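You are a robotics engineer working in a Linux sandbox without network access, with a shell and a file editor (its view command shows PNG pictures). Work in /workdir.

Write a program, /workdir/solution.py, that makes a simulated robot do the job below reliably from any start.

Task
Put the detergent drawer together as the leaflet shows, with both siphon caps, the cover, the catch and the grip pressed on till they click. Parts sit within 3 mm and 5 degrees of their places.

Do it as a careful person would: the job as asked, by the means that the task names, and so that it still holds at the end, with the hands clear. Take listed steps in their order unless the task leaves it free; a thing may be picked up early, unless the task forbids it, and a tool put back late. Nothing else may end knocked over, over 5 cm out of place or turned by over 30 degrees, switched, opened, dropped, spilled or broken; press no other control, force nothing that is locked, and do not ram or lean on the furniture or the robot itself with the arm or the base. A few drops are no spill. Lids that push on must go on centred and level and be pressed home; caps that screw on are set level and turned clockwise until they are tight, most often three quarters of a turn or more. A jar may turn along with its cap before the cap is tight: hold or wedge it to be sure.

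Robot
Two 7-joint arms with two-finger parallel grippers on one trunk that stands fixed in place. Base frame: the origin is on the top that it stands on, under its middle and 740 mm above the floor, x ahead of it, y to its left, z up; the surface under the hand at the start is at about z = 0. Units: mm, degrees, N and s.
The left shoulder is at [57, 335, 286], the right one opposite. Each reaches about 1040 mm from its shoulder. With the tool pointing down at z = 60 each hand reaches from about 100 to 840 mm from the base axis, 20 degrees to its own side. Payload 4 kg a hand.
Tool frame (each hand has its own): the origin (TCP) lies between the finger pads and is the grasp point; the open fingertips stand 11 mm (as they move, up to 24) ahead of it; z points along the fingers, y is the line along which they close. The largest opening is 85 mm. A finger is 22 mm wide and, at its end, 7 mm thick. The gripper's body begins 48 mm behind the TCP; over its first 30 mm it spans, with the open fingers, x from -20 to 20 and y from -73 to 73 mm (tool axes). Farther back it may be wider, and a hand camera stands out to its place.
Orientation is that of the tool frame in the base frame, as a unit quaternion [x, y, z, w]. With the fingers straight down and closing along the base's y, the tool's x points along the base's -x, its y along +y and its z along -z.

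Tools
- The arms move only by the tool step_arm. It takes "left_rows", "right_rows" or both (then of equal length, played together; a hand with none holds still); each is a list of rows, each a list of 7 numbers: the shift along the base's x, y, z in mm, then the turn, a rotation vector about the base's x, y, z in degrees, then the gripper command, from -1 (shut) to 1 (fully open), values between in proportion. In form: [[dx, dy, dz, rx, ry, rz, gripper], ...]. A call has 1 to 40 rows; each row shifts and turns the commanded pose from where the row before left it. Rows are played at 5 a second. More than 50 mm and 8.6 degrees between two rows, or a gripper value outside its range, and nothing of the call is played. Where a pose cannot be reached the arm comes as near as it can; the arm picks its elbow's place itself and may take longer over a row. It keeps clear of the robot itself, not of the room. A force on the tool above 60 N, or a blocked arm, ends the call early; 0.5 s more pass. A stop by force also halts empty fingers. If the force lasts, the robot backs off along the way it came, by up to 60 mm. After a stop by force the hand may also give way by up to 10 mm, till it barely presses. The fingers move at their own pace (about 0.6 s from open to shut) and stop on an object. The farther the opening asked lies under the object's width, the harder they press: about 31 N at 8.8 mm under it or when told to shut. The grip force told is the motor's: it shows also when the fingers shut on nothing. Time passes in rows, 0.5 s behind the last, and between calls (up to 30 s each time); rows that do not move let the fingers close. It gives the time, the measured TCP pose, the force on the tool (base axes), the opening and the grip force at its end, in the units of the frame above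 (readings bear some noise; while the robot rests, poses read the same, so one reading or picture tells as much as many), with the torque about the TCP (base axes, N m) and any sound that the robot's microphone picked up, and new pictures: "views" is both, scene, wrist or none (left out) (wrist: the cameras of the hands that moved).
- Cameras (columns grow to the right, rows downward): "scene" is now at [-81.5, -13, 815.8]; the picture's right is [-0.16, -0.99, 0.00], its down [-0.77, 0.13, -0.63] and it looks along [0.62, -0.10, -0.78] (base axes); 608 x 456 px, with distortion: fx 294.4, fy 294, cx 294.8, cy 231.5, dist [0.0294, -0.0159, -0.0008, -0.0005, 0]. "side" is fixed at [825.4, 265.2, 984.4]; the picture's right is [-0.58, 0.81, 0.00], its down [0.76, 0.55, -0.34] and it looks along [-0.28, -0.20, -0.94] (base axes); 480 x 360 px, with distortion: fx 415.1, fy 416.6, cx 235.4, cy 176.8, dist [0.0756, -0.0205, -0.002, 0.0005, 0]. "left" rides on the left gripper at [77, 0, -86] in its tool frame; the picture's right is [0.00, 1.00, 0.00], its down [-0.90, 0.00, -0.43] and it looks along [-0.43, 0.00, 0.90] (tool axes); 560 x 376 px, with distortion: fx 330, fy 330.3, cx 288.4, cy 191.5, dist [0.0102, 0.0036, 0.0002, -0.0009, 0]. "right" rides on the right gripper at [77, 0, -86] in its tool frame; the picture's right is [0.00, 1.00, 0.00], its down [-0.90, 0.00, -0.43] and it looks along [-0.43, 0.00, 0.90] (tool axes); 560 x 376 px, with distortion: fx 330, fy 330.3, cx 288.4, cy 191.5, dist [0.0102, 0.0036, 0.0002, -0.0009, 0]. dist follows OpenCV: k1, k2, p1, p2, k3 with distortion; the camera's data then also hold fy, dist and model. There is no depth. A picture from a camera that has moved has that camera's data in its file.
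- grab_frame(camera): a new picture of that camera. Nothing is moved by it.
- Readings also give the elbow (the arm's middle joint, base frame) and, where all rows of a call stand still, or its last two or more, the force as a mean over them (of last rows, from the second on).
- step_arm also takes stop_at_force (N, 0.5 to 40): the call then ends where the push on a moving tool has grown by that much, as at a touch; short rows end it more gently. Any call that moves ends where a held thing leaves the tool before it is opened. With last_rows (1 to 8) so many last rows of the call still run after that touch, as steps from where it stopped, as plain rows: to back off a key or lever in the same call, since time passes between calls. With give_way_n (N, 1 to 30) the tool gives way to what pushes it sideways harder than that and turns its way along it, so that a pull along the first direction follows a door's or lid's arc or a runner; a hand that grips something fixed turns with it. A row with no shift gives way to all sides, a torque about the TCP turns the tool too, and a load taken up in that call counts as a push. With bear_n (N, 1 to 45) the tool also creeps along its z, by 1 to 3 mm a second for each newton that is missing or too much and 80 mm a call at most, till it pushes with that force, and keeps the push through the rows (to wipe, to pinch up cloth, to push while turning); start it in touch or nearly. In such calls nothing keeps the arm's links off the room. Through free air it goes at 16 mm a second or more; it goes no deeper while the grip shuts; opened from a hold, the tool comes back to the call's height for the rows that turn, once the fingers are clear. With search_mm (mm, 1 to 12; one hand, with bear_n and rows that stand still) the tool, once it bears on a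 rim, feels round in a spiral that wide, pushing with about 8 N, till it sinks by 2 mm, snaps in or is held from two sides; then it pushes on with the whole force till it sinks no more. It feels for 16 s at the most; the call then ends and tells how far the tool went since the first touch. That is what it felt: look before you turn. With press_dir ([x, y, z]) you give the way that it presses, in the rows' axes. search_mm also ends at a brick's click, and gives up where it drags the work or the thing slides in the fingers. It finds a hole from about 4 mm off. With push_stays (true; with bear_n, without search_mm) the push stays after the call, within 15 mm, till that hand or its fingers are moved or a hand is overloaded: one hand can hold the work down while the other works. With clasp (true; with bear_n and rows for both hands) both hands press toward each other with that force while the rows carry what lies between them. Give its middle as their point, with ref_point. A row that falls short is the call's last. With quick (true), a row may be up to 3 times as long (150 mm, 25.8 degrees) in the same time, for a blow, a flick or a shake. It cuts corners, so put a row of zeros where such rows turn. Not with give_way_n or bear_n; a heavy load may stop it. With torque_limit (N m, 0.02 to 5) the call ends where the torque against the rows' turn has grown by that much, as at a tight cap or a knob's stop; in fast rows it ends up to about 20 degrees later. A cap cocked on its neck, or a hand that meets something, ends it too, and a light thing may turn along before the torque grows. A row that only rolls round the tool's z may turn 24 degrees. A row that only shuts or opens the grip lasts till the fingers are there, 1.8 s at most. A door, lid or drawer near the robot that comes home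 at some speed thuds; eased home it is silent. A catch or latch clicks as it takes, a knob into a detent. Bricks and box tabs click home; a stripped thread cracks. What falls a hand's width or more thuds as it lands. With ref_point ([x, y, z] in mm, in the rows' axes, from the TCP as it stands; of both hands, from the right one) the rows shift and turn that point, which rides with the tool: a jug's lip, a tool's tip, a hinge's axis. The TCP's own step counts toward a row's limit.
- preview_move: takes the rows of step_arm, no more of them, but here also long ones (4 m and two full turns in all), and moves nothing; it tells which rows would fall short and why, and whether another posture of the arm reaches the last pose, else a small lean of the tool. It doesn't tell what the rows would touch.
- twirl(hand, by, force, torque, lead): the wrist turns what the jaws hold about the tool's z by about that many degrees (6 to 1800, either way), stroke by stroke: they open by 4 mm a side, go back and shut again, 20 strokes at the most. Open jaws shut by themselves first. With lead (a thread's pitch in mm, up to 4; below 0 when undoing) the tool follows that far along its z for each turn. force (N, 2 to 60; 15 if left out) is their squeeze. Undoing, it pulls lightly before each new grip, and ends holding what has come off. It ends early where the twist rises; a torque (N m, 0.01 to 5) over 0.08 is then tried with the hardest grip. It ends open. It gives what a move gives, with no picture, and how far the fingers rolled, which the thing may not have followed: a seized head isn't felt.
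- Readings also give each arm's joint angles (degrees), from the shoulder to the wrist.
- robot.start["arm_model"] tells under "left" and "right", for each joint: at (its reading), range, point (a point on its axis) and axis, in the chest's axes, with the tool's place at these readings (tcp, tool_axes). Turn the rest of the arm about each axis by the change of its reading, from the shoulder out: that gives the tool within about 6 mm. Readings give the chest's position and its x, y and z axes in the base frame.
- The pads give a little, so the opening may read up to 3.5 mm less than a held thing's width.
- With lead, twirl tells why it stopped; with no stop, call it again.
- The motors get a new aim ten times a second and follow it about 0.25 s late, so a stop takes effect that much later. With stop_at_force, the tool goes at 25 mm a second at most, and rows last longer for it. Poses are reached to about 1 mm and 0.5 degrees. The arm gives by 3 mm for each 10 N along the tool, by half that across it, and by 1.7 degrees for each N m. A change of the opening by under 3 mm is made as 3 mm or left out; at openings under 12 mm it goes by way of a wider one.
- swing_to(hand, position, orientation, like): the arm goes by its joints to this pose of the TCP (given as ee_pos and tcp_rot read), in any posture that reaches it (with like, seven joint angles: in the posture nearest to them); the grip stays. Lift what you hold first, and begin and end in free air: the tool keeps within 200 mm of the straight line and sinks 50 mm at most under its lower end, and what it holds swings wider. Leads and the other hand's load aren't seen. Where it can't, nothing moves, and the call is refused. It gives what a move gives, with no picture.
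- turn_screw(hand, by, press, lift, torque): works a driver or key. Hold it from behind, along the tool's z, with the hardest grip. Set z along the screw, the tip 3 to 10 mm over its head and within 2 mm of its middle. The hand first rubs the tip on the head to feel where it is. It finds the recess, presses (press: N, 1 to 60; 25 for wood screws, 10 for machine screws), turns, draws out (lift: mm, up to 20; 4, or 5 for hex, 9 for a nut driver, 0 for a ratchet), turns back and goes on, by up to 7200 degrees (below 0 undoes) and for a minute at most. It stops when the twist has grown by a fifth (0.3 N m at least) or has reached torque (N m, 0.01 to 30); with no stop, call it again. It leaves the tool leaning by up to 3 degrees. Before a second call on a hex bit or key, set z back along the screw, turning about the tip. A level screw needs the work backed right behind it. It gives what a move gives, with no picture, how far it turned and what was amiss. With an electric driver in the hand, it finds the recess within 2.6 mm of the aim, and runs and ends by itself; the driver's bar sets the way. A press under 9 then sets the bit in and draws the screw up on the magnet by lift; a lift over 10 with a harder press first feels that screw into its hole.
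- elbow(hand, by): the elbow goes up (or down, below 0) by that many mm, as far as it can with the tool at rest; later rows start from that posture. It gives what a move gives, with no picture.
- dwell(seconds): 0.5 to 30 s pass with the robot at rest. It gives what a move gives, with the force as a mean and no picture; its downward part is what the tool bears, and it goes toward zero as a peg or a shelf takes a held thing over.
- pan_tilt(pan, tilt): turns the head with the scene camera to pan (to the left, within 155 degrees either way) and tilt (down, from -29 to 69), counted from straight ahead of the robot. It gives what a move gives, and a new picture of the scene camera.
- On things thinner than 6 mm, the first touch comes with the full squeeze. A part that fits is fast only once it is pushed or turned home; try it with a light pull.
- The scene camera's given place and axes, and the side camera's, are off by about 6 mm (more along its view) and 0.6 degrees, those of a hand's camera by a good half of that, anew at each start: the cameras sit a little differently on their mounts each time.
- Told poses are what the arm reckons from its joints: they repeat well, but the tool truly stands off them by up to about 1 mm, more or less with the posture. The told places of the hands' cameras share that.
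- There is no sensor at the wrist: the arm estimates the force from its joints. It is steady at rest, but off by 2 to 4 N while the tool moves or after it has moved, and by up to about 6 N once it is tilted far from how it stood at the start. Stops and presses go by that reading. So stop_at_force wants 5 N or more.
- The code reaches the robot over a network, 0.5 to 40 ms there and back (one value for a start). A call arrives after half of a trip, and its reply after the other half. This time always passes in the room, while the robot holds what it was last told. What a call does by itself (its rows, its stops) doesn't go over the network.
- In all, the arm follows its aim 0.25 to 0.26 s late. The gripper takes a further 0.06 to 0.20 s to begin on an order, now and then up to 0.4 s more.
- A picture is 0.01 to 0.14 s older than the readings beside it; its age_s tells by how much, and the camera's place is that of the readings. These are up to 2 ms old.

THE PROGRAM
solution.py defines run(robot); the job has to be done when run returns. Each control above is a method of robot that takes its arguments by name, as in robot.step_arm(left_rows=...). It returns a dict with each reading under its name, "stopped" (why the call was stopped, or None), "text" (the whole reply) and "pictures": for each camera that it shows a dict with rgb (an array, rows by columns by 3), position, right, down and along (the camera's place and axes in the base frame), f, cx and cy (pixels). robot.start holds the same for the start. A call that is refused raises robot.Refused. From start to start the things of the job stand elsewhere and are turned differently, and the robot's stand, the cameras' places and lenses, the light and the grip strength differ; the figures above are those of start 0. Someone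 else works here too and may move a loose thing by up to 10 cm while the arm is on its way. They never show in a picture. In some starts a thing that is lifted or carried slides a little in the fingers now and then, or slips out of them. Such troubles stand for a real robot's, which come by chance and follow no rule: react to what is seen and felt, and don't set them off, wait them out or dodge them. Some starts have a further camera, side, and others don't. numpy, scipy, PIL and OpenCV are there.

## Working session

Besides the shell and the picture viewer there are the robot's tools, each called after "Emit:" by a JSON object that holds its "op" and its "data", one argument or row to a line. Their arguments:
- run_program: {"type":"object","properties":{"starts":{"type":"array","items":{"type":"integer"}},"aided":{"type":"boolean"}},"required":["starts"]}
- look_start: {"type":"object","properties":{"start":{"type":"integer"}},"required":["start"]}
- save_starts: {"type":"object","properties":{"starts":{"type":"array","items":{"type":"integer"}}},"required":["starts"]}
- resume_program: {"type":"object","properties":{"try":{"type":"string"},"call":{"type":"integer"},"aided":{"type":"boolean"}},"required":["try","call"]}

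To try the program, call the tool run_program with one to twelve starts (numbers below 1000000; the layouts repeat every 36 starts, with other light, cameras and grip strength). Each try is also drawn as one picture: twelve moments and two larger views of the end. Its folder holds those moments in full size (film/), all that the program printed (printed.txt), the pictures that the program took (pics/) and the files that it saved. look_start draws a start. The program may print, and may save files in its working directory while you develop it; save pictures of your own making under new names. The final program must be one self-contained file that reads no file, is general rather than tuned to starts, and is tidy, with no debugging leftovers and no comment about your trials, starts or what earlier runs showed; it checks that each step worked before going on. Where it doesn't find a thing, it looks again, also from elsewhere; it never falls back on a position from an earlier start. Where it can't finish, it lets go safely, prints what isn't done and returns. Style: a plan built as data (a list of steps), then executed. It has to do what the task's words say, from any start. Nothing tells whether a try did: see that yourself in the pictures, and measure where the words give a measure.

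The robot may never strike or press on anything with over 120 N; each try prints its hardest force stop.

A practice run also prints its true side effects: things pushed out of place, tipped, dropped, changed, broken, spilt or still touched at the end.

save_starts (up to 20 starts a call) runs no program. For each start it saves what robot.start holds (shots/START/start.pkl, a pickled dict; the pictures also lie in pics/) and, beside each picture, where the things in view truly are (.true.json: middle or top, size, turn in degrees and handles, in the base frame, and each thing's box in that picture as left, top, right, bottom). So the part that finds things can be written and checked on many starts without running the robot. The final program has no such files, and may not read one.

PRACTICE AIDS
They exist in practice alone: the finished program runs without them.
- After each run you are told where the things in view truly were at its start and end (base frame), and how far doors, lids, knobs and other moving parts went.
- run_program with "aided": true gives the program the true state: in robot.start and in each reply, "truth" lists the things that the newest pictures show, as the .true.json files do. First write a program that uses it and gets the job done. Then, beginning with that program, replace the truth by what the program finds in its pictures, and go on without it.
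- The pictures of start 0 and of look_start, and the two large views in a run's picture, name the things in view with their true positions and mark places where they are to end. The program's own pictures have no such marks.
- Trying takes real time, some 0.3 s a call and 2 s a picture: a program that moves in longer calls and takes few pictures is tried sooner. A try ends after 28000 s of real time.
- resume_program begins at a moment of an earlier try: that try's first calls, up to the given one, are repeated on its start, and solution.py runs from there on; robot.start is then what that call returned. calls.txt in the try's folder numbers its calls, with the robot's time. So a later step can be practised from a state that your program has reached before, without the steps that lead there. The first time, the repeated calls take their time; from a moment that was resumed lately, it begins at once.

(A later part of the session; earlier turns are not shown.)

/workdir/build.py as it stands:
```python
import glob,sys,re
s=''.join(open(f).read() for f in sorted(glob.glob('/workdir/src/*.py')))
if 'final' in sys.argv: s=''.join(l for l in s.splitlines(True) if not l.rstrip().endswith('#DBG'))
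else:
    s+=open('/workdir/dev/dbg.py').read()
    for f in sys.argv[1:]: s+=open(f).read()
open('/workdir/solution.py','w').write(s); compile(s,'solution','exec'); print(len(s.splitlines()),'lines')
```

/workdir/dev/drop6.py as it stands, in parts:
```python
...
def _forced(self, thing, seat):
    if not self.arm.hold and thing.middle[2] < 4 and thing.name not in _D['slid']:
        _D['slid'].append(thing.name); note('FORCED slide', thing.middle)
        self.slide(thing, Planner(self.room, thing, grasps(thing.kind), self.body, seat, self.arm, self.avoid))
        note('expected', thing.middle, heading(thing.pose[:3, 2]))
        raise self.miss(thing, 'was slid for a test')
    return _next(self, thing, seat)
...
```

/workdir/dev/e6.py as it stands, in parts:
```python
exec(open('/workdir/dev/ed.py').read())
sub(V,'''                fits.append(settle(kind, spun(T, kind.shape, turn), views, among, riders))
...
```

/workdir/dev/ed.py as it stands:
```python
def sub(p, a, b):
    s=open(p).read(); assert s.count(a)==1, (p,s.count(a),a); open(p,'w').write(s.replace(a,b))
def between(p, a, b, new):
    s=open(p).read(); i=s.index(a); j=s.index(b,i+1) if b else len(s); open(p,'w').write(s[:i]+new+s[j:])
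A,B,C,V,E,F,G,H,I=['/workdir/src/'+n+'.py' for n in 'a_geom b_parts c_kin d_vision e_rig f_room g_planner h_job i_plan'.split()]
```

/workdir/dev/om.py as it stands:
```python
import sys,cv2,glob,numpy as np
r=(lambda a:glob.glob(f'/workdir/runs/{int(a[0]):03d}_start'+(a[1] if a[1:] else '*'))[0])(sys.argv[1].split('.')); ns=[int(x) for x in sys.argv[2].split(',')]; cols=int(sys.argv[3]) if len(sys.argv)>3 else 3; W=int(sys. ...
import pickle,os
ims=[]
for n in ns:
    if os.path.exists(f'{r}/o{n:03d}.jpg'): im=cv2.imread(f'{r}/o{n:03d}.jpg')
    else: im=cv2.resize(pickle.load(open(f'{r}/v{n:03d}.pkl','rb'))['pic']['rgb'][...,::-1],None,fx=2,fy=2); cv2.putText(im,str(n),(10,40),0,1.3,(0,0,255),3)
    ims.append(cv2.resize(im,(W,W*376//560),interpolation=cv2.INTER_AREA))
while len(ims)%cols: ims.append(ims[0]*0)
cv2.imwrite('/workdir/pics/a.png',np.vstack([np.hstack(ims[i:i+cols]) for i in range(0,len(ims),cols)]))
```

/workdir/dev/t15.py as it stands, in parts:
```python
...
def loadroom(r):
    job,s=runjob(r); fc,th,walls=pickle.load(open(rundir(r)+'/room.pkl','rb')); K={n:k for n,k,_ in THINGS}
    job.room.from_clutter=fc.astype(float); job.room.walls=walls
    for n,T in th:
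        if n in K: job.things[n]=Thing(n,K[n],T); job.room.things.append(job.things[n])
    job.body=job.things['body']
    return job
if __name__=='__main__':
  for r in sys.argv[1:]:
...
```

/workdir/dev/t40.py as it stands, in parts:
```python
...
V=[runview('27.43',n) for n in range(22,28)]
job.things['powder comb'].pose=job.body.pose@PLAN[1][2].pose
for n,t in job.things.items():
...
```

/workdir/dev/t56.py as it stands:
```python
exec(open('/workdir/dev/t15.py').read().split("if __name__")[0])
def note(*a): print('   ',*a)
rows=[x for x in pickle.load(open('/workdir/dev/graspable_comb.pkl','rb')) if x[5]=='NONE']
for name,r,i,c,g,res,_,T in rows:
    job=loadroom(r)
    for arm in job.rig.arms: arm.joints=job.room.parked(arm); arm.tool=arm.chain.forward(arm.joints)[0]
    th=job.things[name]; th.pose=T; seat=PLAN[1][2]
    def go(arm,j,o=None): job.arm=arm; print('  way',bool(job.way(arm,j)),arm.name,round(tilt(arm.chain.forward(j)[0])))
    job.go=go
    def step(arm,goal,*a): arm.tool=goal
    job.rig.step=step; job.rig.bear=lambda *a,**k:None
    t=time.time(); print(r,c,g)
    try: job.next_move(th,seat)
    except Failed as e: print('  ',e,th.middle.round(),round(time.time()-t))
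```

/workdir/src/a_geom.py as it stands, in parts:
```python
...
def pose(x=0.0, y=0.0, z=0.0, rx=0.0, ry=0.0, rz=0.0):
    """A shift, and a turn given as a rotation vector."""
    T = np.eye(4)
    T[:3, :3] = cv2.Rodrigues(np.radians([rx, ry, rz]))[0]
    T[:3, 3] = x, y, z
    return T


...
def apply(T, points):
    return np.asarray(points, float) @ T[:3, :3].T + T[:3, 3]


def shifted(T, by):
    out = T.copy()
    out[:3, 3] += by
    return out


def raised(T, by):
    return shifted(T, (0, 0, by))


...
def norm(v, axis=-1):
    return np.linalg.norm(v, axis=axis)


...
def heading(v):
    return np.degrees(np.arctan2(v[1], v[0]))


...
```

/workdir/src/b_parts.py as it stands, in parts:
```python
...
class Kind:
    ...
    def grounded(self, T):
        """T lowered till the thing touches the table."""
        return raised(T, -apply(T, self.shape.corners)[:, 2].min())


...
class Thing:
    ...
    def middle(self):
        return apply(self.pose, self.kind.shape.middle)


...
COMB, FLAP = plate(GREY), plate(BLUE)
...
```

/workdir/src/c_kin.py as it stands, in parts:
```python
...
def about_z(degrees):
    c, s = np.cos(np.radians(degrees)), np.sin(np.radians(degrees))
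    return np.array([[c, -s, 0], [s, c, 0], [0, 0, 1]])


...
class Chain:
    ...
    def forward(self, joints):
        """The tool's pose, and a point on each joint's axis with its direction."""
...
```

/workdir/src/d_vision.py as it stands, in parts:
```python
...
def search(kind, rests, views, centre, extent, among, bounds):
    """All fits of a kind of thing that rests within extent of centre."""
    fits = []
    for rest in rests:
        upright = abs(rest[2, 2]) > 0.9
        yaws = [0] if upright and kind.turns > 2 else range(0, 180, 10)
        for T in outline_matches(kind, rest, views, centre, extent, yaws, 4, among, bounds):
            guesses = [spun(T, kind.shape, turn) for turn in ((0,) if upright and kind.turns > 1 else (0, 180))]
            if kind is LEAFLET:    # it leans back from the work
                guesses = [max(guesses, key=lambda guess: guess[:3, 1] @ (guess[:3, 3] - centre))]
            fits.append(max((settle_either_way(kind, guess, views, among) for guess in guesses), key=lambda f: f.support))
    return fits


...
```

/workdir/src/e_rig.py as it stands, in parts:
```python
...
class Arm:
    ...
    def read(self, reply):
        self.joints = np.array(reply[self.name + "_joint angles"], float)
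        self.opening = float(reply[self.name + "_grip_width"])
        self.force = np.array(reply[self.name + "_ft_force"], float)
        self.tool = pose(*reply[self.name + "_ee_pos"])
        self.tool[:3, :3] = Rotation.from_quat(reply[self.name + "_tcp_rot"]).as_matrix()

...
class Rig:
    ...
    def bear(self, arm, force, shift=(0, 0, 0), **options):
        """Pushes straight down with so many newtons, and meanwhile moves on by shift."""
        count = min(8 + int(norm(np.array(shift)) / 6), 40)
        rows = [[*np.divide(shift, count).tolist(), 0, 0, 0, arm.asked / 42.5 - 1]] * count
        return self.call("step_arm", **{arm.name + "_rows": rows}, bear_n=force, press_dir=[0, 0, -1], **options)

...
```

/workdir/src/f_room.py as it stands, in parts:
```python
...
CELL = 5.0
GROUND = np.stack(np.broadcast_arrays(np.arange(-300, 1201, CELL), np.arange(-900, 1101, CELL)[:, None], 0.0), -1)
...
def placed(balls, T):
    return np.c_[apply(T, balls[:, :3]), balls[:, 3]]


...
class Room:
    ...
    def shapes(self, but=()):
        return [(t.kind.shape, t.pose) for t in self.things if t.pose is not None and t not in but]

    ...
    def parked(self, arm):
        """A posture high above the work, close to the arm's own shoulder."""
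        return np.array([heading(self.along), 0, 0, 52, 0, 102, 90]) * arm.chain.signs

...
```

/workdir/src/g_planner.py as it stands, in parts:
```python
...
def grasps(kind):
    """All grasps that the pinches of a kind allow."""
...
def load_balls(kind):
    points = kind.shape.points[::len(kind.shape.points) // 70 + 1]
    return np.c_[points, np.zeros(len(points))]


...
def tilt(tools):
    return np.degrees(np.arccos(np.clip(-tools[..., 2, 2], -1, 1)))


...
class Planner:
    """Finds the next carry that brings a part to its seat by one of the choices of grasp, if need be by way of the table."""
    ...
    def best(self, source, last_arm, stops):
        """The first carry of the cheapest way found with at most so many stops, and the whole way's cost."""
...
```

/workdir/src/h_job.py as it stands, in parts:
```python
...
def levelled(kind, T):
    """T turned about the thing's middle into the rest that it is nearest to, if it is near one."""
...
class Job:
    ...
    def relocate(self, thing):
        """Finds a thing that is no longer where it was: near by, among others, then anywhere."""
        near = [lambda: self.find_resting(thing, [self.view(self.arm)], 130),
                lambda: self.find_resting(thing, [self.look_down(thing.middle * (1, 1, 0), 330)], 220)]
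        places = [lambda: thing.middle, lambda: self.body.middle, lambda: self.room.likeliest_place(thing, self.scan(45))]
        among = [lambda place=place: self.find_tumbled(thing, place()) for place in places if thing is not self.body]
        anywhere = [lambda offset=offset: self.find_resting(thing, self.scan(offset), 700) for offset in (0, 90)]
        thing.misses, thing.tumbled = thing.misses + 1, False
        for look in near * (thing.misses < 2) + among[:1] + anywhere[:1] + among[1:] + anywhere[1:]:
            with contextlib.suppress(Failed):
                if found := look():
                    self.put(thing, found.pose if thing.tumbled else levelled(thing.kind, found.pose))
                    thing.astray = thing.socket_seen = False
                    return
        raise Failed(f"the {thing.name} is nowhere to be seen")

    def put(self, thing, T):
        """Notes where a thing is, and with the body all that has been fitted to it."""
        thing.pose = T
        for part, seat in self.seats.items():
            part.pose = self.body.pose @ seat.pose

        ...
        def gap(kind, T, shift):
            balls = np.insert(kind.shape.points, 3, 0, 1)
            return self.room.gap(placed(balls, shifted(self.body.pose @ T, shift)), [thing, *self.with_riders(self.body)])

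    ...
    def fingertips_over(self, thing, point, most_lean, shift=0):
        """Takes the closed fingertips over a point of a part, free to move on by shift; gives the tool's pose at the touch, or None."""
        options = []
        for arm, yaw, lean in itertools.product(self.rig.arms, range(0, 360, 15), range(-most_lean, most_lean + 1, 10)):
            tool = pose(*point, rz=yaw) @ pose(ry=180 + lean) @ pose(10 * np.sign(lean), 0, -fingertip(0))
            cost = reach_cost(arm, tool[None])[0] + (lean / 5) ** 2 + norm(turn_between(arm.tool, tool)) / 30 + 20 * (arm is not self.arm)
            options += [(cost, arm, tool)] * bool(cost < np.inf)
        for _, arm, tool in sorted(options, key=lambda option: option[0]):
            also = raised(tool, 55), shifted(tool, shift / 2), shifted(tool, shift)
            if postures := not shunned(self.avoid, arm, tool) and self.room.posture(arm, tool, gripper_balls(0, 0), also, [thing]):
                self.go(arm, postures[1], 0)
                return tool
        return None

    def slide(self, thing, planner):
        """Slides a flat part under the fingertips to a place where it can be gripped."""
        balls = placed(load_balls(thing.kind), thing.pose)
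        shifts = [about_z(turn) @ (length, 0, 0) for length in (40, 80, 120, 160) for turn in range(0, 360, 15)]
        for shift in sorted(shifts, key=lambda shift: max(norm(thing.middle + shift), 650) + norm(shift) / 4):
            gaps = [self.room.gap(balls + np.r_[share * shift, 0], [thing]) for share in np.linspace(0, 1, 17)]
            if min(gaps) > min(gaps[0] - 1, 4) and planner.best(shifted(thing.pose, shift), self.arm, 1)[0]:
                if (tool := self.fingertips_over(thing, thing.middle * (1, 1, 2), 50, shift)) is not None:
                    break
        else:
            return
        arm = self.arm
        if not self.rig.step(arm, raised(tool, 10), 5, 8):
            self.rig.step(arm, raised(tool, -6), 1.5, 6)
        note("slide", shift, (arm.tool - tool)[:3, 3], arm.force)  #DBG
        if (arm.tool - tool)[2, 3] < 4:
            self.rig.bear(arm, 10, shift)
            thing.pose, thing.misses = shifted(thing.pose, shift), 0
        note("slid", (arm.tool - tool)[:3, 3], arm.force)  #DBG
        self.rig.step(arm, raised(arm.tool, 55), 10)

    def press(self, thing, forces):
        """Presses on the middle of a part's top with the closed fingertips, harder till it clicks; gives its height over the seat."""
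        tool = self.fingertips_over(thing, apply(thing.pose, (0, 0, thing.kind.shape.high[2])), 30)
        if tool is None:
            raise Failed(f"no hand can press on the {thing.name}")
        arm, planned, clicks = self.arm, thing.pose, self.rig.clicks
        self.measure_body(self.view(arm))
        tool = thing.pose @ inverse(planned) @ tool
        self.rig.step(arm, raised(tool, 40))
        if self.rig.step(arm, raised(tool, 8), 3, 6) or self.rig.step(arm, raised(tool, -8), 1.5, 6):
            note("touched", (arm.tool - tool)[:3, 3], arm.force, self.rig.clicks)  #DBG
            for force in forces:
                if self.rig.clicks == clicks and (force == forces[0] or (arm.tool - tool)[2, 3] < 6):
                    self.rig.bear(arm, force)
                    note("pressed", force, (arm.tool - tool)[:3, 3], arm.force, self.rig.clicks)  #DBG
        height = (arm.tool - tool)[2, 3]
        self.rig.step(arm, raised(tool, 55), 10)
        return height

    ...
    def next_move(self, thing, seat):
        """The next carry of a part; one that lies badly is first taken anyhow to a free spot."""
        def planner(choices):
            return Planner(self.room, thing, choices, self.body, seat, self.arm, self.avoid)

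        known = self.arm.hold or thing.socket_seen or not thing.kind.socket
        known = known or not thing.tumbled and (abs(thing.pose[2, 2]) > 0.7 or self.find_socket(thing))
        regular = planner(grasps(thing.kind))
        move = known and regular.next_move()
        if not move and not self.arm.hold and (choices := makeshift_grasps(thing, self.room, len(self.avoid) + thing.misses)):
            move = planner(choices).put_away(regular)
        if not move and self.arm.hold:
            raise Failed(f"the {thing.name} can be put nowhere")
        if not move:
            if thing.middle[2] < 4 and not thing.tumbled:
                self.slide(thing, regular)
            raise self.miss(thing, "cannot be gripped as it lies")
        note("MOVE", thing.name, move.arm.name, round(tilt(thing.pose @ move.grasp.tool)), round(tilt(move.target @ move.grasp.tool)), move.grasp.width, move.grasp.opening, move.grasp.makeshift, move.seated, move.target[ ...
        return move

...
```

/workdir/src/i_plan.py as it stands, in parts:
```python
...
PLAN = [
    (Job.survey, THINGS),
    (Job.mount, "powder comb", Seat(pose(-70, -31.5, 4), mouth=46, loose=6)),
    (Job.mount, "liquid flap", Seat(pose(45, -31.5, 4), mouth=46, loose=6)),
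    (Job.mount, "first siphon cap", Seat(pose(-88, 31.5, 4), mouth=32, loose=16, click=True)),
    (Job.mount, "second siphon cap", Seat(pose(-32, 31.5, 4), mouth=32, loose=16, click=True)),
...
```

View /workdir/pics/a.png

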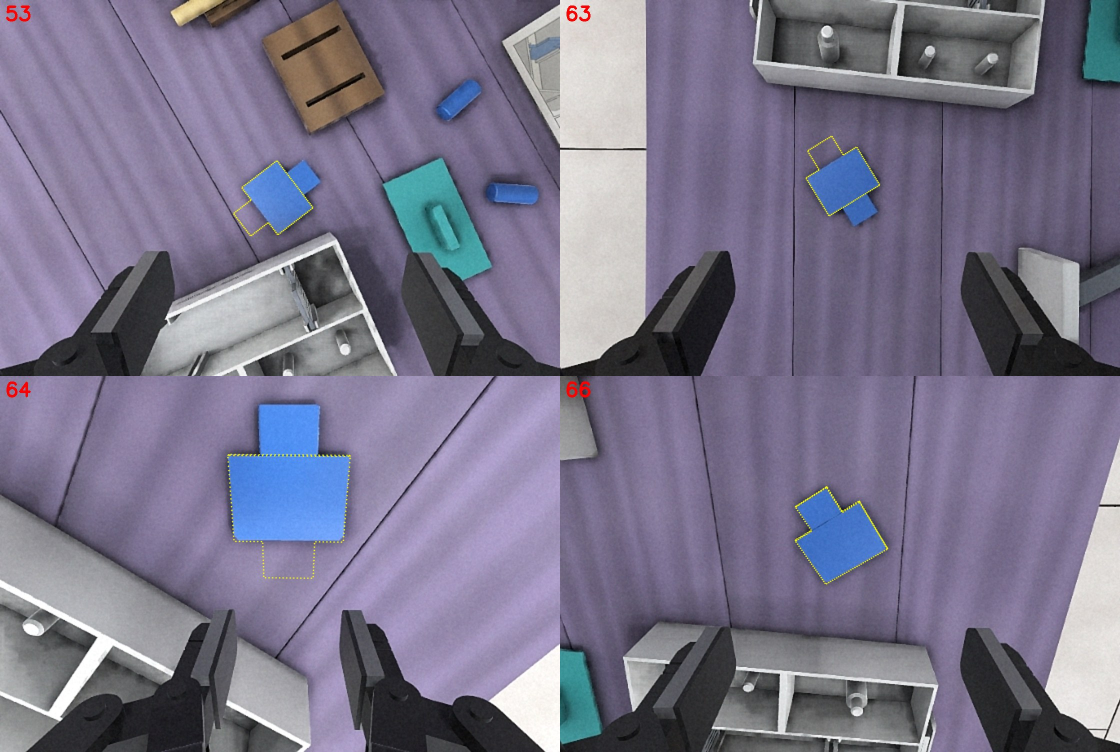

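```bash
cd /workdir && cat > /tmp/e1.py <<'EOF'
exec(open('/workdir/dev/ed.py').read())
sub(V, "        yaws = [0] if upright and kind.turns > 2 else range(0, 180, 10)\n", "        yaws = [0] if upright and kind.turns > 2 else range(0, 180 if upright or kind.socket else 360, 10)\n")
EOF
python /tmp/e1.py; python dev/om.py 33.77 58,60,61,71 2 560 >/dev/null; sed -n '/    def measure_hold/,/    def shows_body/p' src/h_job.py;  sed -n '/^\[283 /,/^\[301 /p' runs/033_start77/log.txt | cut -c1-200
```

```text
    def measure_hold(self, arm, view):
        """Finds how the part sits in the fingers, by the edges that have come along since the last look; tells if it has."""
        hold, steady = arm.hold, View(view.lens, view.pose, view.own[:1])
        steady.earlier, hold.image = [hold.image], view.image
        pinch, downs = np.array([0, 0, fingertip(arm.opening) - 8]), (hold.down, heading(-arm.tool[2, [2, 0]]))
        aside = round(1 + 12 * np.sin(np.radians(np.ptp(downs) / 2)))
        slides = range(-aside, aside + 1), [0], np.arange(-3, 21.1, 1.5), [0], np.arange(-21, 21.1, 1.5), [0]
        found = fit_widely(hold.thing.kind.shape, arm.tool @ hold.settled, steady, (0.25, 0.1, 0.6, 0.15, 0.3, 0.15),
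                           arm.tool @ pose(*pinch, ry=np.mean(downs)), slides)
        change = inverse(pose(*pinch)) @ inverse(arm.tool) @ found.pose @ inverse(hold.taken) @ pose(*pinch)  #DBG
        note("in hand", round(found.support, 2), int(found.length), arm.opening, change[:3, 3], turn_between(np.eye(4), change))  #DBG
        if found.support < FAIR:
            return False
        hold.thing.pose, hold.seen = found.pose, inverse(arm.tool) @ found.pose
        if max(apart(inverse(hold.settled), inverse(hold.seen), pinch)) > 3:
            hold.settled = hold.seen
        hold.poor |= norm(turn_between(hold.taken, hold.seen)) > 12 and hold.thing.kind not in (COMB, FLAP)
        return True

    def shows_body(self, view):
[283 746s] gripped 28.2 28 [1.71 1.17 0.41] [1.7 1.2 1. ]
[286 749s]    TRUE 58 liquid flap tool [-0.43 -0.29 -2.07] world [-0.29  0.09  2.12] tilt 90 90 down [0.26 0.01 0.97]
[286 749s] measure 0.93 0.9 732 [ 0.19 -0.5   0.33] [-0.29  0.24  0.06] -1.27
[286 749s]   (view 58 )
[289 754s]    TRUE 59 liquid flap tool [ 0.11 -0.01 -2.74] world [-0.09  0.79  2.62] tilt 91 90 down [0.25 0.01 0.97]
[294 761s]    TRUE 60 liquid flap tool [ 0.17 -0.49 -1.59] world [0.24 0.71 1.49] tilt 91 90 down [0.26 0.   0.97]
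[294 761s] in hand 0.35 820 28.2 [-0.2  -0.08  0.58] [ 0.08  0.2  -0.19]
[297 763s]    TRUE 61 liquid flap tool [ 0.49 -0.37 -2.02] world [0.68 0.83 1.82] tilt 90 90 down [ 0.26 -0.    0.97]
[297 763s] in hand 0.33 824 28.2 [ 0.07 -0.11  0.4 ] [ 0.08 -0.1  -0.17]
[300 770s] set down [-0.5   0.14 -1.75] [1.  0.7 0.9]
[304 774s] detect stand []
[304 774s] detect liquid flap []
[304 774s]   (view 62 )
[308 779s] detect stand []
[308 779s] detect liquid flap [(0.67, 55, array([471., 209.,   2.]))]
[308 779s]   (view 63 )
[308 779s] MOVE liquid flap left 0 0 28 42 False False [468.45 192.49   2.  ]
[313 794s] sight liquid flap 0.64 596 [-0.4   0.08 -0.17] [-0.01  0.02 -0.12]
[313 794s]   (view 64 )
[318 801s] gripped 0.0 28 [-0.66  0.2   1.51] [0.1 2.4 5. ]
[320 804s] TROUBLE the liquid flap was not gripped
[325 809s] measure 0.96 0.92 2422 [-0.48 -0.12 -0.54] [ 0.09 -0.38 -0.01] -1.8
[325 809s]   (view 65 )
[328 814s] measure 0.94 0.89 1795 [ 0.47  0.17 -0.43] [ 0.02 -0.   -0.03] -2.23
[328 814s]   (view 66 )
[331 821s] measure 0.99 0.96 2090 [-0.34  0.28  0.47] [-0.05  0.12  0.03] -1.76
[331 821s]   (view 67 )
[334 827s] measure 0.96 0.9 1851 [ 0.11 -0.05  0.45] [ 0.13 -0.15  0.06] -1.32
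[334 827s]   (view 68 )
[334 827s] detect stand []
[334 827s] detect liquid flap [(0.61, 260, array([470., 209.,   2.]))]
[334 827s]   (view 65 66 67 68 )
[334 827s] tumbled [(0.89, 710, array([452., 197.,   1.]), 90), (0.89, 712, array([452., 197.,   1.]), 90), (0.89, 707, array([452., 197.,   1.]), 90)]
[334 827s]    TRUE liquid flap [452.0, 197.0, 2.0] 90 -148.0
[334 827s]   (view 65 66 67 68 )
[334 827s] MOVE liquid flap left 0 1 66.06 80.06 True False [480.31 212.57   2.  ]
[341 869s] gripped 65.9 66.06 [ 0.31 -1.06  1.47] [-0.2  0.9  3.2]
[344 871s]    TRUE 69 liquid flap tool [ 1.52  0.37 -1.81] world [ 0.48 -1.48  1.82] tilt 90 90 down [-0. -0.  1.]
[344 871s] measure 1.0 0.2 231 [-1.77  0.18  4.12] [-0.09 -0.03 -0.1 ] 2.81
[344 871s]   (view 69 )
[347 878s]    TRUE 70 liquid flap tool [ 0.54 -0.   -1.81] world [ 0.28 -0.46  1.81] tilt 90 90 down [-0.  0.  1.]
[350 879s]    TRUE 71 liquid flap tool [ 1.43  0.39 -1.47] world [ 0.39 -1.45  1.45] tilt 90 90 down [ 0.01 -0.    1.  ]
[350 879s] in hand 0.79 714 65.9 [ 0.23  0.06 -0.07] [-0.08 -0.57  0.19]
[353 885s] set down [-0.15 -0.02 -1.18] [ 0.2  1.5 -0.7]
[357 889s] detect stand []
[357 889s] detect liquid flap []
[357 889s]   (view 72 )
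[361 894s] detect stand []
[361 894s] detect liquid flap [(0.65, 49, array([471., 206.,   2.]))]
[361 894s]   (view 73 )
[361 894s] MOVE liquid flap left 0 0 28 42 False False [480.31 212.57   2.  ]
[366 905s] sight liquid flap 0.61 593 [-0.2   0.68 -0.27] [ 0.07 -0.11 -0.35]
[366 905s]   (view 74 )
[371 912s] gripped 0.0 28 [-1.14  0.02  1.28] [-0.7  4.3  5.2]
[373 915s] TROUBLE the liquid flap was not gripped
[378 920s] measure 0.96 0.91 2368 [-0.2  -0.42 -0.79] [-0.1   0.07 -0.07] -2.11
[378 920s]   (view 75 )
[381 925s] measure 0.95 0.9 1821 [0.24 0.09 0.34] [ 0.03 -0.05  0.  ] -1.77
[381 925s]   (view 76 )
[384 932s] measure 0.98 0.94 2076 [-0.35  0.43 -0.33] [0.01 0.13 0.  ] -2.1
[384 932s]   (view 77 )
[387 938s] measure 0.98 0.94 1845 [ 0.33 -0.14  0.64] [ 0.02 -0.12  0.06] -1.45
[387 938s]   (view 78 )
[387 938s] detect stand []
[387 938s] detect liquid flap [(0.62, 274, array([470., 206.,   2.]))]
[387 938s]   (view 75 76 77 78 )
[387 938s] tumbled [(0.89, 711, array([451., 195.,   1.]), 90), (0.89, 709, array([451., 195.,   0.]), 90), (0.89, 708, array([451., 195.,   1.]), 90)]
[387 938s]    TRUE liquid flap [452.0, 195.0, 2.0] 90 -150.0
[387 938s]   (view 75 76 77 78 )
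[387 938s] MOVE liquid flap left 1 0 28 42 False False [480.31 212.57   2.  ]
[394 963s] gripped 28.2 28 [ 0.42 -0.45  1.38] [-0.5  3.7  5.6]
[397 966s]    TRUE 79 liquid flap tool [ 0.11 -0.49 -1.95] world [-0.16  0.5   1.94] tilt 90 90 down [ 0.   -0.01  1.  ]
[397 966s] measure 1.0 0.04 33 [-2.97  0.33  7.12] [-0.05 -0.06  0.17] 5.67
[397 966s]   (view 79 )
[400 972s]    TRUE 80 liquid flap tool [-0.05 -0.04 -1.13] world [-0.07  0.01  1.13] tilt 90 90 down [-0.   -0.01  1.  ]
[403 974s]    TRUE 81 liquid flap tool [ 0.04  0.02 -1.64] world [0.05 0.01 1.64] tilt 90 90 down [ 0.01 -0.    1.  ]
[403 974s] in hand 0.63 769 28.2 [-0.2  -0.16  0.33] [ 0.13  0.12 -0.42]
[406 981s] set down [ 0.59  0.11 -1.74] [-1.   0.7  0.7]
[408 984s] MOVE liquid flap right 60 30 28 42 False True [647.4  194.59   2.54]
[417 1006s] sight liquid flap 0.92 486 [ 1.24  0.05 -0.36] [-0.13  0.45 -0.09]
[417 1006s]   (view 82 )
[422 1013s] gripped 28.2 28 [-0.1  -0.3   1.27] [ 3.8 -1.7  1.4]
[426 1016s]    TRUE 83 liquid flap tool [0.02 0.18 0.04] world [ 0.13 -0.14 -0.01] tilt 90 90 down [-0.86  0.    0.5 ]
[433 1027s]    TRUE 84 liquid flap tool [-0.17 -0.2   0.34] world [ 0.23  0.29 -0.21] tilt 1 0 down [ 0.5  -0.    0.86]
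[433 1027s] in hand 0.86 426 28.2 [ 0.63 -0.21  1.42] [ 0.33 -1.44 -0.1 ]
[433 1027s] measure 0.88 0.87 2123 [ 0.56 -0.73  1.44] [-0.35 -0.12 -0.1 ] -0.01
[433 1027s]   (view 84 )
[433 1027s] off 1.19
[436 1031s]    TRUE 85 liquid flap tool [ 0.58 -0.    0.6 ] world [-0.02 -0.23 -0.81] tilt 2 2 down [ 0.47 -0.    0.88]
[436 1031s] in hand 0.75 424 28.2 [ 0.72 -0.15  0.65] [ 0.29 -1.46 -0.12]
[436 1031s] measure 0.88 0.84 2237 [0.   0.15 0.24] [ 0.03 -0.01  0.02] 0.23
[436 1031s]   (view 85 )
[436 1031s] off 0.49
[438 1040s] pushed [0.31 0.29 5.68] [ 2.1 -0.1 -0.9] 0 None
[445 1048s] measure 0.94 0.92 2155 [-0.32 -0.32 -0.08] [0.12 0.38 0.14] 0.15
[445 1048s]   (view 86 )
[448 1056s] touched [-0.03  1.15  0.29] [ 0.8 -1.7 -1.6] 0
[449 1058s] pressed 18 [0.47 1.75 0.09] [-3.2 -5.  17.3] 0
[452 1061s] measure 0.95 0.93 2431 [ 0.18  0.3  -0.36] [-0.06  0.01 -0.01] -0.2
[452 1061s]   (view 87 )
[452 1061s] check 0.88 317 [ 0.08  1.12 -0.19] [-0.    0.12  0.07]
[452 1061s]   (view 87 )
[453 1067s] END cpu 392.64 pics 88
```

View /workdir/pics/a.png

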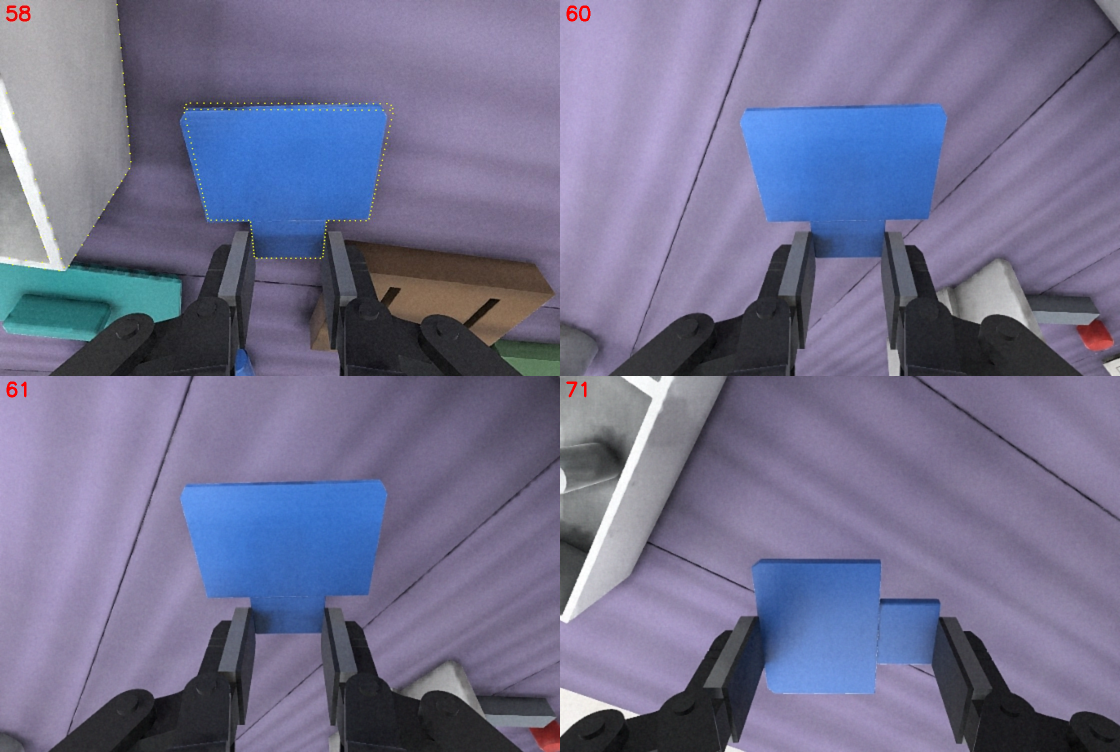

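```bash
cd /workdir && cat > /tmp/e1.py <<'EOF'
exec(open('/workdir/dev/ed.py').read())
between(H, "    def slide(self, thing, planner):", "    def press(self", '''    def slide(self, thing, planner):
        """Slides a plate that lies about flat, under the fingertips, to a place where it can be gripped."""
        top, balls = thing.middle + (0, 0, 2), placed(load_balls(thing.kind), thing.pose)
        flat = pose(rz=heading(thing.pose[:3, 2])) @ thing.kind.rests[1]
        flat = shifted(flat, (top - apply(flat, thing.kind.shape.middle)) * (1, 1, 0))
        shifts = [about_z(turn) @ (length, 0, 0) for length in (40, 80, 120, 160) for turn in range(0, 360, 15)]
        for shift in sorted(shifts, key=lambda shift: max(norm(top + shift), 650) + norm(shift) / 4):
            way = np.linspace(0, np.r_[shift, 0], 17)
            gaps = [self.room.gap(balls + step, [thing]) for step in way]
            clear = min(gaps) > min(gaps[0] - 1, 4) and self.room.gap(way + (*top, 12), [thing]) > 0
            if clear and planner.best(shifted(flat, shift), self.arm, 1)[0]:
                if (tool := self.fingertips_over(thing, top, 50, shift)) is not None:
                    break
        else:
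            return
        arm = self.arm
        if not self.rig.step(arm, raised(tool, 15), 5, 8):
            self.rig.step(arm, raised(tool, -6), 1.5, 6)
        note("slide", shift, (arm.tool - tool)[:3, 3], arm.force)  #DBG
        if (arm.tool - tool)[2, 3] < 10:
            self.rig.bear(arm, 10, shift)
            thing.pose, thing.misses = shifted(flat, shift), 0
        note("slid", (arm.tool - tool)[:3, 3], arm.force)  #DBG
        self.rig.step(arm, raised(arm.tool, 55), 10)

''')
sub(H, "            if thing.middle[2] < 4 and not thing.tumbled:\n", "            if thing.kind in (COMB, FLAP) and abs(thing.pose[2, 0]) > 0.85 and thing.middle[2] < 20:\n")
EOF
python /tmp/e1.py; cat > dev/t57.py <<'EOF'
exec(open('/workdir/dev/t15.py').read().split("if __name__")[0])
def note(*a): print('   ',*a)
for r,c,yaw,tl in (('33.77',(872,199,2),-32.7,90),('33.57',(820,0,7),37,80)):
    job=loadroom(r)
    for arm in job.rig.arms: arm.joints=job.room.parked(arm); arm.tool=arm.chain.forward(arm.joints)[0]
    th=job.things['powder comb']; th.pose=pose(*c,rz=yaw)@pose(ry=tl)@pose(*-COMB.shape.middle); seat=PLAN[1][2]
    def go(arm,j,o=None): job.arm=arm; print('  way',bool(job.way(arm,j)),arm.name,round(tilt(arm.chain.forward(j)[0])))
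    job.go=go
    def step(arm,goal,*a): arm.tool=goal
    job.rig.step=step; job.rig.bear=lambda *a,**k:None
    fo=job.fingertips_over
    def f(*a): x=fo(*a); print('  tips',a[-1],x is not None); return x
    job.fingertips_over=f
    t=time.time(); print(r,c,job.room.gap(placed(load_balls(COMB),th.pose),[th]),job.room.gap(np.array([[*c,12]]),[th]))
    job.slide(th,Planner(job.room,th,grasps(COMB),job.body,seat,job.arm,[])); print(th.middle,time.time()-t)
    fc=job.room.from_clutter; im=((fc>0)*255).astype('u1')[...,None].repeat(3,2)
    for sh,T in job.room.shapes():
        for p in apply(T,sh.points): 
            i=np.rint((p[:2]-GROUND[0,0,:2])/CELL).astype(int); im[i[1],i[0]]=(0,0,255)
    cv2.imwrite(f'pics/r{r}.png',cv2.resize(im[100:300,60:280][::-1],None,fx=3,fy=3,interpolation=0))
cv2.imwrite('pics/a.png',np.hstack([cv2.imread(f'pics/r{r}.png') for r in('33.77','33.57')]))
EOF
python dev/t57.py
```

```text
33.77 (872, 199, 2) 40 40
  way True left 20
  tips [-138.56  -80.      0.  ] True
    slide [-138.56  -80.      0.  ] [ 0.  0. -6.] [0. 0. 0.]
    slid [ 0.  0. -6.] [0. 0. 0.]
[733.44 119.     2.  ] 4.376522064208984
33.57 (820, 0, 7) -2.5 15.5
  way True left 30
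  tips [-154.55  -41.41    0.  ] True
    slide [-154.55  -41.41    0.  ] [ 0.  0. -6.] [0. 0. 0.]
    slid [ 0.  0. -6.] [0. 0. 0.]
[665.45 -41.41   2.  ] 1.5886116027832031
```

View /workdir/pics/a.png

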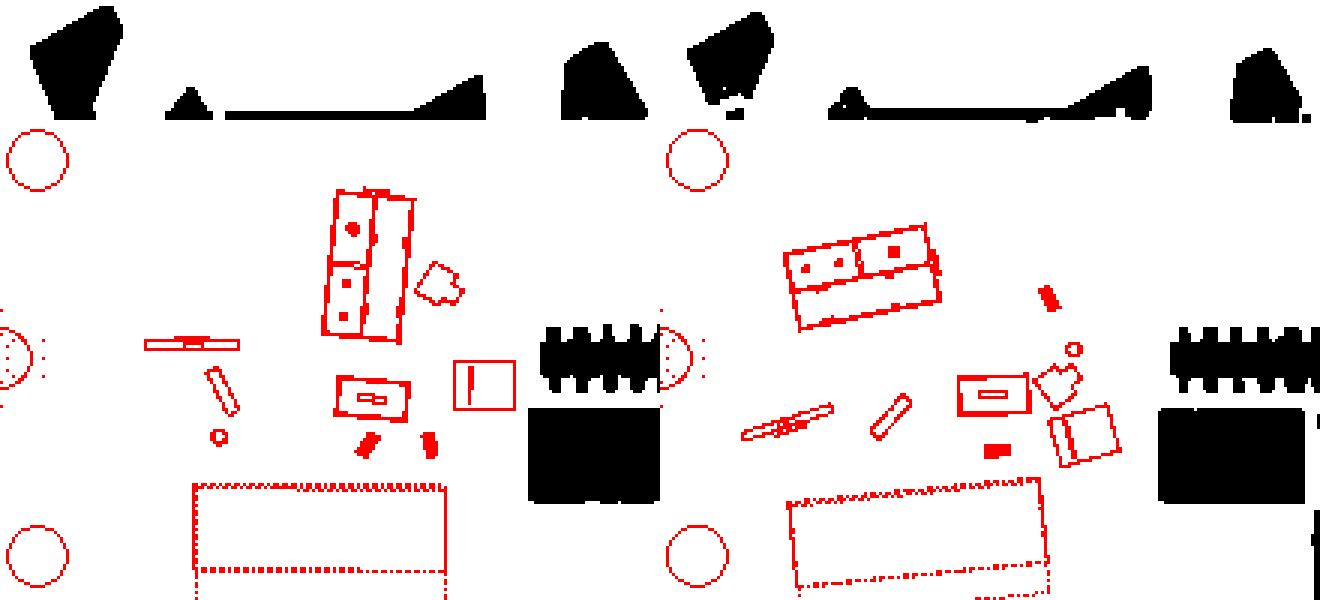

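```bash
cd /workdir && cat > /tmp/e1.py <<'EOF'
exec(open('/workdir/dev/ed.py').read())
between(H, "        shifts = [about_z(turn) @ (length, 0, 0) for length", "        else:\n            return\n        arm = self.arm", '''        options = []
        for length, turn in itertools.product((40, 80, 120, 160), range(0, 360, 15)):
            shift = about_z(turn) @ (length, 0, 0)
            way = np.linspace(0, np.r_[shift, 0], 17)
            gaps = [self.room.gap(balls + step, [thing]) for step in way]
            if min(gaps) > min(gaps[0] - 1, 4) and self.room.gap(way + (*top, 12), [thing]) > 0:
                options.append((max(norm(top + shift), 650) + length / 4 - 3 * min(gaps[-1], 20), shift))
        for _, shift in sorted(options, key=lambda option: option[0]):
            if planner.best(shifted(flat, shift), self.arm, 1)[0] and (tool := self.fingertips_over(thing, top, 50, shift)) is not None:
                break
''')
sub(H, "                    self.put(thing, found.pose if thing.tumbled else levelled(thing.kind, found.pose))\n",
 "                    above = max(found.pose, thing.kind.grounded(found.pose), key=lambda T: T[2, 3])\n                    self.put(thing, above if thing.tumbled else levelled(thing.kind, found.pose))\n")
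EOF
python /tmp/e1.py; python dev/t57.py; python dev/t56.py | grep -v "slid \|way"; sed -i 's/thing.middle\[2\] < 4 and thing.name not in/thing.middle[2] < 12 and thing.name not in/' dev/drop6.py; python build.py dev/drop6.py
```

```text
33.77 (872, 199, 2) 40 40
  way True left 20
  tips [-138.56  -80.      0.  ] True
    slide [-138.56  -80.      0.  ] [ 0.  0. -6.] [0. 0. 0.]
    slid [ 0.  0. -6.] [0. 0. 0.]
[733.44 119.     2.  ] 4.601786136627197
33.57 (820, 0, 7) -2.5 15.5
  way True left 30
  tips [-154.55  -41.41    0.  ] True
    slide [-154.55  -41.41    0.  ] [ 0.  0. -6.] [0. 0. 0.]
    slid [ 0.  0. -6.] [0. 0. 0.]
[665.45 -41.41   2.  ] 2.0543735027313232
31.76 [779.0, 67.0, 0.0] 9
    slide [ -0. -80.   0.] [ 0.  0. -6.] [0. 0. 0.]
   the powder comb cannot be gripped as it lies [779. -13.   2.] 29
31.77 [834.0, 48.0, 0.0] 19
    slide [-103.92   60.      0.  ] [ 0.  0. -6.] [0. 0. 0.]
   the powder comb cannot be gripped as it lies [730. 108.   2.] 29
31.83 [779.0, 5.0, 0.0] 0
    slide [-20.71 -77.27   0.  ] [ 0.  0. -6.] [0. 0. 0.]
   the powder comb cannot be gripped as it lies [759. -72.   2.] 25
28.57 [787.0, -98.0, 0.0] 2
    slide [-31.06 115.91   0.  ] [ 0.  0. -6.] [0. 0. 0.]
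   the powder comb cannot be gripped as it lies [756.  18.   2.] 24
28.56 [833.0, -84.0, 0.0] 18
    slide [-80.   138.56   0.  ] [ 0.  0. -6.] [0. 0. 0.]
   the powder comb cannot be gripped as it lies [753.  54.   2.] 27
2121 lines
```

Emit:
{"op": "run_program", "data": {
  "starts": [77,57,56,79,80,81],
  "aided": true
}}

```text
start 77: the program ran to its end; ended at 568 s after 269 calls; force stops 0; side effects: none; picture: runs/034_start77/film.png
truly, at the start (base frame, mm): detergent drawer body middle [612.0, 157.0, 26.0], turned 84.0 degrees; liquid flap middle [781.0, -44.0, 38.0], turned 178.0 degrees; powder comb middle [831.0, -46.0, 38.0], turned 178.0 degrees; drawer front panel middle [319.0, 25.0, 40.0], turned -90.0 degrees; siphon cap middle [611.0, -145.0, 9.0], turned 56.0 degrees; siphon cap middle [715.0, -145.0, 9.0], turned 102.0 degrees; softener cover middle [619.0, -67.0, 13.0], turned 175.0 degrees; release catch middle [364.0, -132.0, 10.0], turned -169.0 degrees; drawer grip middle [370.0, -55.0, 8.0], turned -153.0 degrees; detergent drawer leaflet middle [533.0, -307.0, 133.0], turned 180.0 degrees; slotted drying stand middle [806.0, -45.0, 9.0], turned 178.0 degrees
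truly, at the end (base frame, mm): detergent drawer body middle [612.0, 155.0, 26.0], turned 84.0 degrees; liquid flap middle [647.0, 192.0, 37.0], turned 84.0 degrees; powder comb middle [635.0, 77.0, 37.0], turned -96.0 degrees; drawer front panel middle [319.0, 25.0, 40.0], turned -90.0 degrees; siphon cap middle [611.0, -145.0, 9.0], turned 56.0 degrees; siphon cap middle [715.0, -145.0, 9.0], turned 102.0 degrees; softener cover middle [619.0, -67.0, 13.0], turned 175.0 degrees; release catch middle [364.0, -132.0, 10.0], turned -169.0 degrees; drawer grip middle [370.0, -55.0, 8.0], turned -153.0 degrees

start 57: the program ran to its end; ended at 615 s after 273 calls; force stops 0; side effects: none; picture: runs/034_start57/film.png
truly, at the start (base frame, mm): detergent drawer body middle [340.0, 136.0, 26.0], turned 12.0 degrees; liquid flap middle [682.0, -135.0, 38.0], turned -165.0 degrees; powder comb middle [730.0, -122.0, 38.0], turned -165.0 degrees; drawer front panel middle [211.0, -112.0, 40.0], turned 108.0 degrees; siphon cap middle [559.0, -154.0, 9.0], turned -176.0 degrees; siphon cap middle [648.0, 100.0, 9.0], turned -64.0 degrees; softener cover middle [555.0, -61.0, 13.0], turned 2.0 degrees; release catch middle [688.0, 15.0, 10.0], turned -99.0 degrees; drawer grip middle [384.0, -98.0, 8.0], turned -42.0 degrees; detergent drawer leaflet middle [431.0, -314.0, 133.0], turned -174.0 degrees; slotted drying stand middle [706.0, -128.0, 9.0], turned -165.0 degrees
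truly, at the end (base frame, mm): detergent drawer body middle [341.0, 136.0, 26.0], turned 12.0 degrees; liquid flap middle [387.0, 113.0, 37.0], turned -168.0 degrees; powder comb middle [275.0, 89.0, 37.0], turned 12.0 degrees; drawer front panel middle [211.0, -112.0, 40.0], turned 108.0 degrees; siphon cap middle [559.0, -154.0, 9.0], turned -176.0 degrees; siphon cap middle [648.0, 100.0, 9.0], turned -64.0 degrees; softener cover middle [555.0, -61.0, 13.0], turned 2.0 degrees; release catch middle [688.0, 15.0, 10.0], turned -99.0 degrees; drawer grip middle [384.0, -98.0, 8.0], turned -42.0 degrees

start 56: the program ran to its end; ended at 717 s after 358 calls; force stops 0; side effects: none; picture: runs/034_start56/film.png
truly, at the start (base frame, mm): detergent drawer body middle [568.0, 139.0, 26.0], turned -153.0 degrees; liquid flap middle [677.0, -56.0, 38.0], turned 171.0 degrees; powder comb middle [727.0, -64.0, 38.0], turned 171.0 degrees; drawer front panel middle [287.0, 128.0, 40.0], turned -75.0 degrees; siphon cap middle [752.0, 173.0, 9.0], turned -16.0 degrees; siphon cap middle [597.0, -66.0, 9.0], turned -5.0 degrees; softener cover middle [467.0, -64.0, 13.0], turned 167.0 degrees; release catch middle [264.0, -46.0, 10.0], turned -155.0 degrees; drawer grip middle [589.0, -133.0, 8.0], turned 69.0 degrees; detergent drawer leaflet middle [462.0, -305.0, 133.0], turned -178.0 degrees; slotted drying stand middle [702.0, -60.0, 9.0], turned 171.0 degrees
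truly, at the end (base frame, mm): detergent drawer body middle [567.0, 139.0, 26.0], turned -153.0 degrees; liquid flap middle [517.0, 149.0, 37.0], turned 27.0 degrees; powder comb middle [619.0, 201.0, 37.0], turned -153.0 degrees; drawer front panel middle [287.0, 128.0, 40.0], turned -75.0 degrees; siphon cap middle [752.0, 173.0, 9.0], turned -16.0 degrees; siphon cap middle [593.0, -97.0, 9.0], turned 81.0 degrees; softener cover middle [467.0, -64.0, 13.0], turned 167.0 degrees; release catch middle [264.0, -46.0, 10.0], turned -155.0 degrees; drawer grip middle [589.0, -133.0, 8.0], turned 69.0 degrees

start 79: the program ran to its end; ended at 361 s after 190 calls; force stops 0; side effects: none; picture: runs/034_start79/film.png
truly, at the start (base frame, mm): detergent drawer body middle [578.0, 123.0, 26.0], turned 95.0 degrees; liquid flap middle [715.0, 37.0, 38.0], turned -170.0 degrees; powder comb middle [764.0, 45.0, 38.0], turned -170.0 degrees; drawer front panel middle [276.0, 56.0, 40.0], turned 10.0 degrees; siphon cap middle [530.0, -59.0, 9.0], turned 111.0 degrees; siphon cap middle [821.0, -69.0, 9.0], turned 22.0 degrees; softener cover middle [629.0, -85.0, 13.0], turned 177.0 degrees; release catch middle [731.0, -127.0, 10.0], turned -32.0 degrees; drawer grip middle [406.0, -43.0, 8.0], turned 128.0 degrees; detergent drawer leaflet middle [523.0, -334.0, 133.0], turned 172.0 degrees; slotted drying stand middle [739.0, 41.0, 9.0], turned -170.0 degrees
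truly, at the end (base frame, mm): detergent drawer body middle [579.0, 123.0, 26.0], turned 96.0 degrees; liquid flap middle [606.0, 166.0, 37.0], turned -85.0 degrees; powder comb middle [617.0, 52.0, 37.0], turned 96.0 degrees; drawer front panel middle [276.0, 56.0, 40.0], turned 10.0 degrees; siphon cap middle [530.0, -59.0, 9.0], turned 111.0 degrees; siphon cap middle [821.0, -69.0, 9.0], turned 22.0 degrees; softener cover middle [629.0, -85.0, 13.0], turned 177.0 degrees; release catch middle [731.0, -127.0, 10.0], turned -32.0 degrees; drawer grip middle [406.0, -43.0, 8.0], turned 128.0 degrees

start 80: the program ran to its end; ended at 343 s after 169 calls; force stops 0; side effects: none; picture: runs/034_start80/film.png
truly, at the start (base frame, mm): detergent drawer body middle [509.0, 131.0, 26.0], turned 167.0 degrees; liquid flap middle [697.0, 92.0, 38.0], turned -171.0 degrees; powder comb middle [746.0, 100.0, 38.0], turned -171.0 degrees; drawer front panel middle [245.0, 184.0, 40.0], turned -122.0 degrees; siphon cap middle [814.0, 10.0, 9.0], turned 82.0 degrees; siphon cap middle [550.0, -62.0, 9.0], turned -180.0 degrees; softener cover middle [238.0, -84.0, 13.0], turned -15.0 degrees; release catch middle [604.0, -45.0, 10.0], turned -10.0 degrees; drawer grip middle [429.0, -35.0, 8.0], turned 114.0 degrees; detergent drawer leaflet middle [519.0, -293.0, 133.0], turned -172.0 degrees; slotted drying stand middle [722.0, 96.0, 9.0], turned -171.0 degrees
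truly, at the end (base frame, mm): detergent drawer body middle [511.0, 131.0, 26.0], turned 167.0 degrees; liquid flap middle [478.0, 170.0, 37.0], turned -13.0 degrees; powder comb middle [591.0, 145.0, 37.0], turned 167.0 degrees; drawer front panel middle [245.0, 184.0, 40.0], turned -122.0 degrees; siphon cap middle [814.0, 10.0, 9.0], turned 82.0 degrees; siphon cap middle [550.0, -62.0, 9.0], turned -180.0 degrees; softener cover middle [238.0, -84.0, 13.0], turned -15.0 degrees; release catch middle [604.0, -45.0, 10.0], turned -10.0 degrees; drawer grip middle [429.0, -35.0, 8.0], turned 114.0 degrees

start 81: the program ran to its end; ended at 514 s after 232 calls; force stops 0; side effects: none; picture: runs/034_start81/film.png
truly, at the start (base frame, mm): detergent drawer body middle [224.0, 527.0, 26.0], turned 180.0 degrees; liquid flap middle [525.0, 583.0, 38.0], turned -154.0 degrees; powder comb middle [569.0, 605.0, 38.0], turned -154.0 degrees; drawer front panel middle [294.0, 219.0, 40.0], turned 177.0 degrees; siphon cap middle [530.0, 456.0, 9.0], turned -178.0 degrees; siphon cap middle [647.0, 436.0, 9.0], turned -145.0 degrees; softener cover middle [441.0, 398.0, 13.0], turned 135.0 degrees; release catch middle [446.0, 620.0, 10.0], turned 104.0 degrees; drawer grip middle [367.0, 324.0, 8.0], turned 48.0 degrees; slotted drying stand middle [547.0, 594.0, 9.0], turned -154.0 degrees; detergent drawer leaflet middle [522.0, 161.0, 133.0], turned -136.0 degrees; medium bamboo cane middle [612.0, 682.0, 17.0], turned -135.0 degrees; thick bamboo cane middle [643.0, 713.0, 19.0], turned -135.0 degrees; thin bamboo cane middle [674.0, 745.0, 16.0], turned -135.0 degrees; cane rest middle [689.0, 760.0, 7.0], turned -135.0 degrees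; thin bamboo cane middle [705.0, 776.0, 16.0], turned -135.0 degrees
truly, at the end (base frame, mm): detergent drawer body middle [226.0, 527.0, 26.0], turned 180.0 degrees; liquid flap middle [185.0, 559.0, 37.0], turned 180.0 degrees; powder comb middle [300.0, 559.0, 37.0], turned 0.0 degrees; drawer front panel middle [294.0, 219.0, 40.0], turned 177.0 degrees; siphon cap middle [530.0, 456.0, 9.0], turned -178.0 degrees; siphon cap middle [653.0, 404.0, 9.0], turned 131.0 degrees; softener cover middle [441.0, 398.0, 13.0], turned 135.0 degrees; release catch middle [446.0, 620.0, 10.0], turned 104.0 degrees; drawer grip middle [367.0, 324.0, 8.0], turned 48.0 degrees
```

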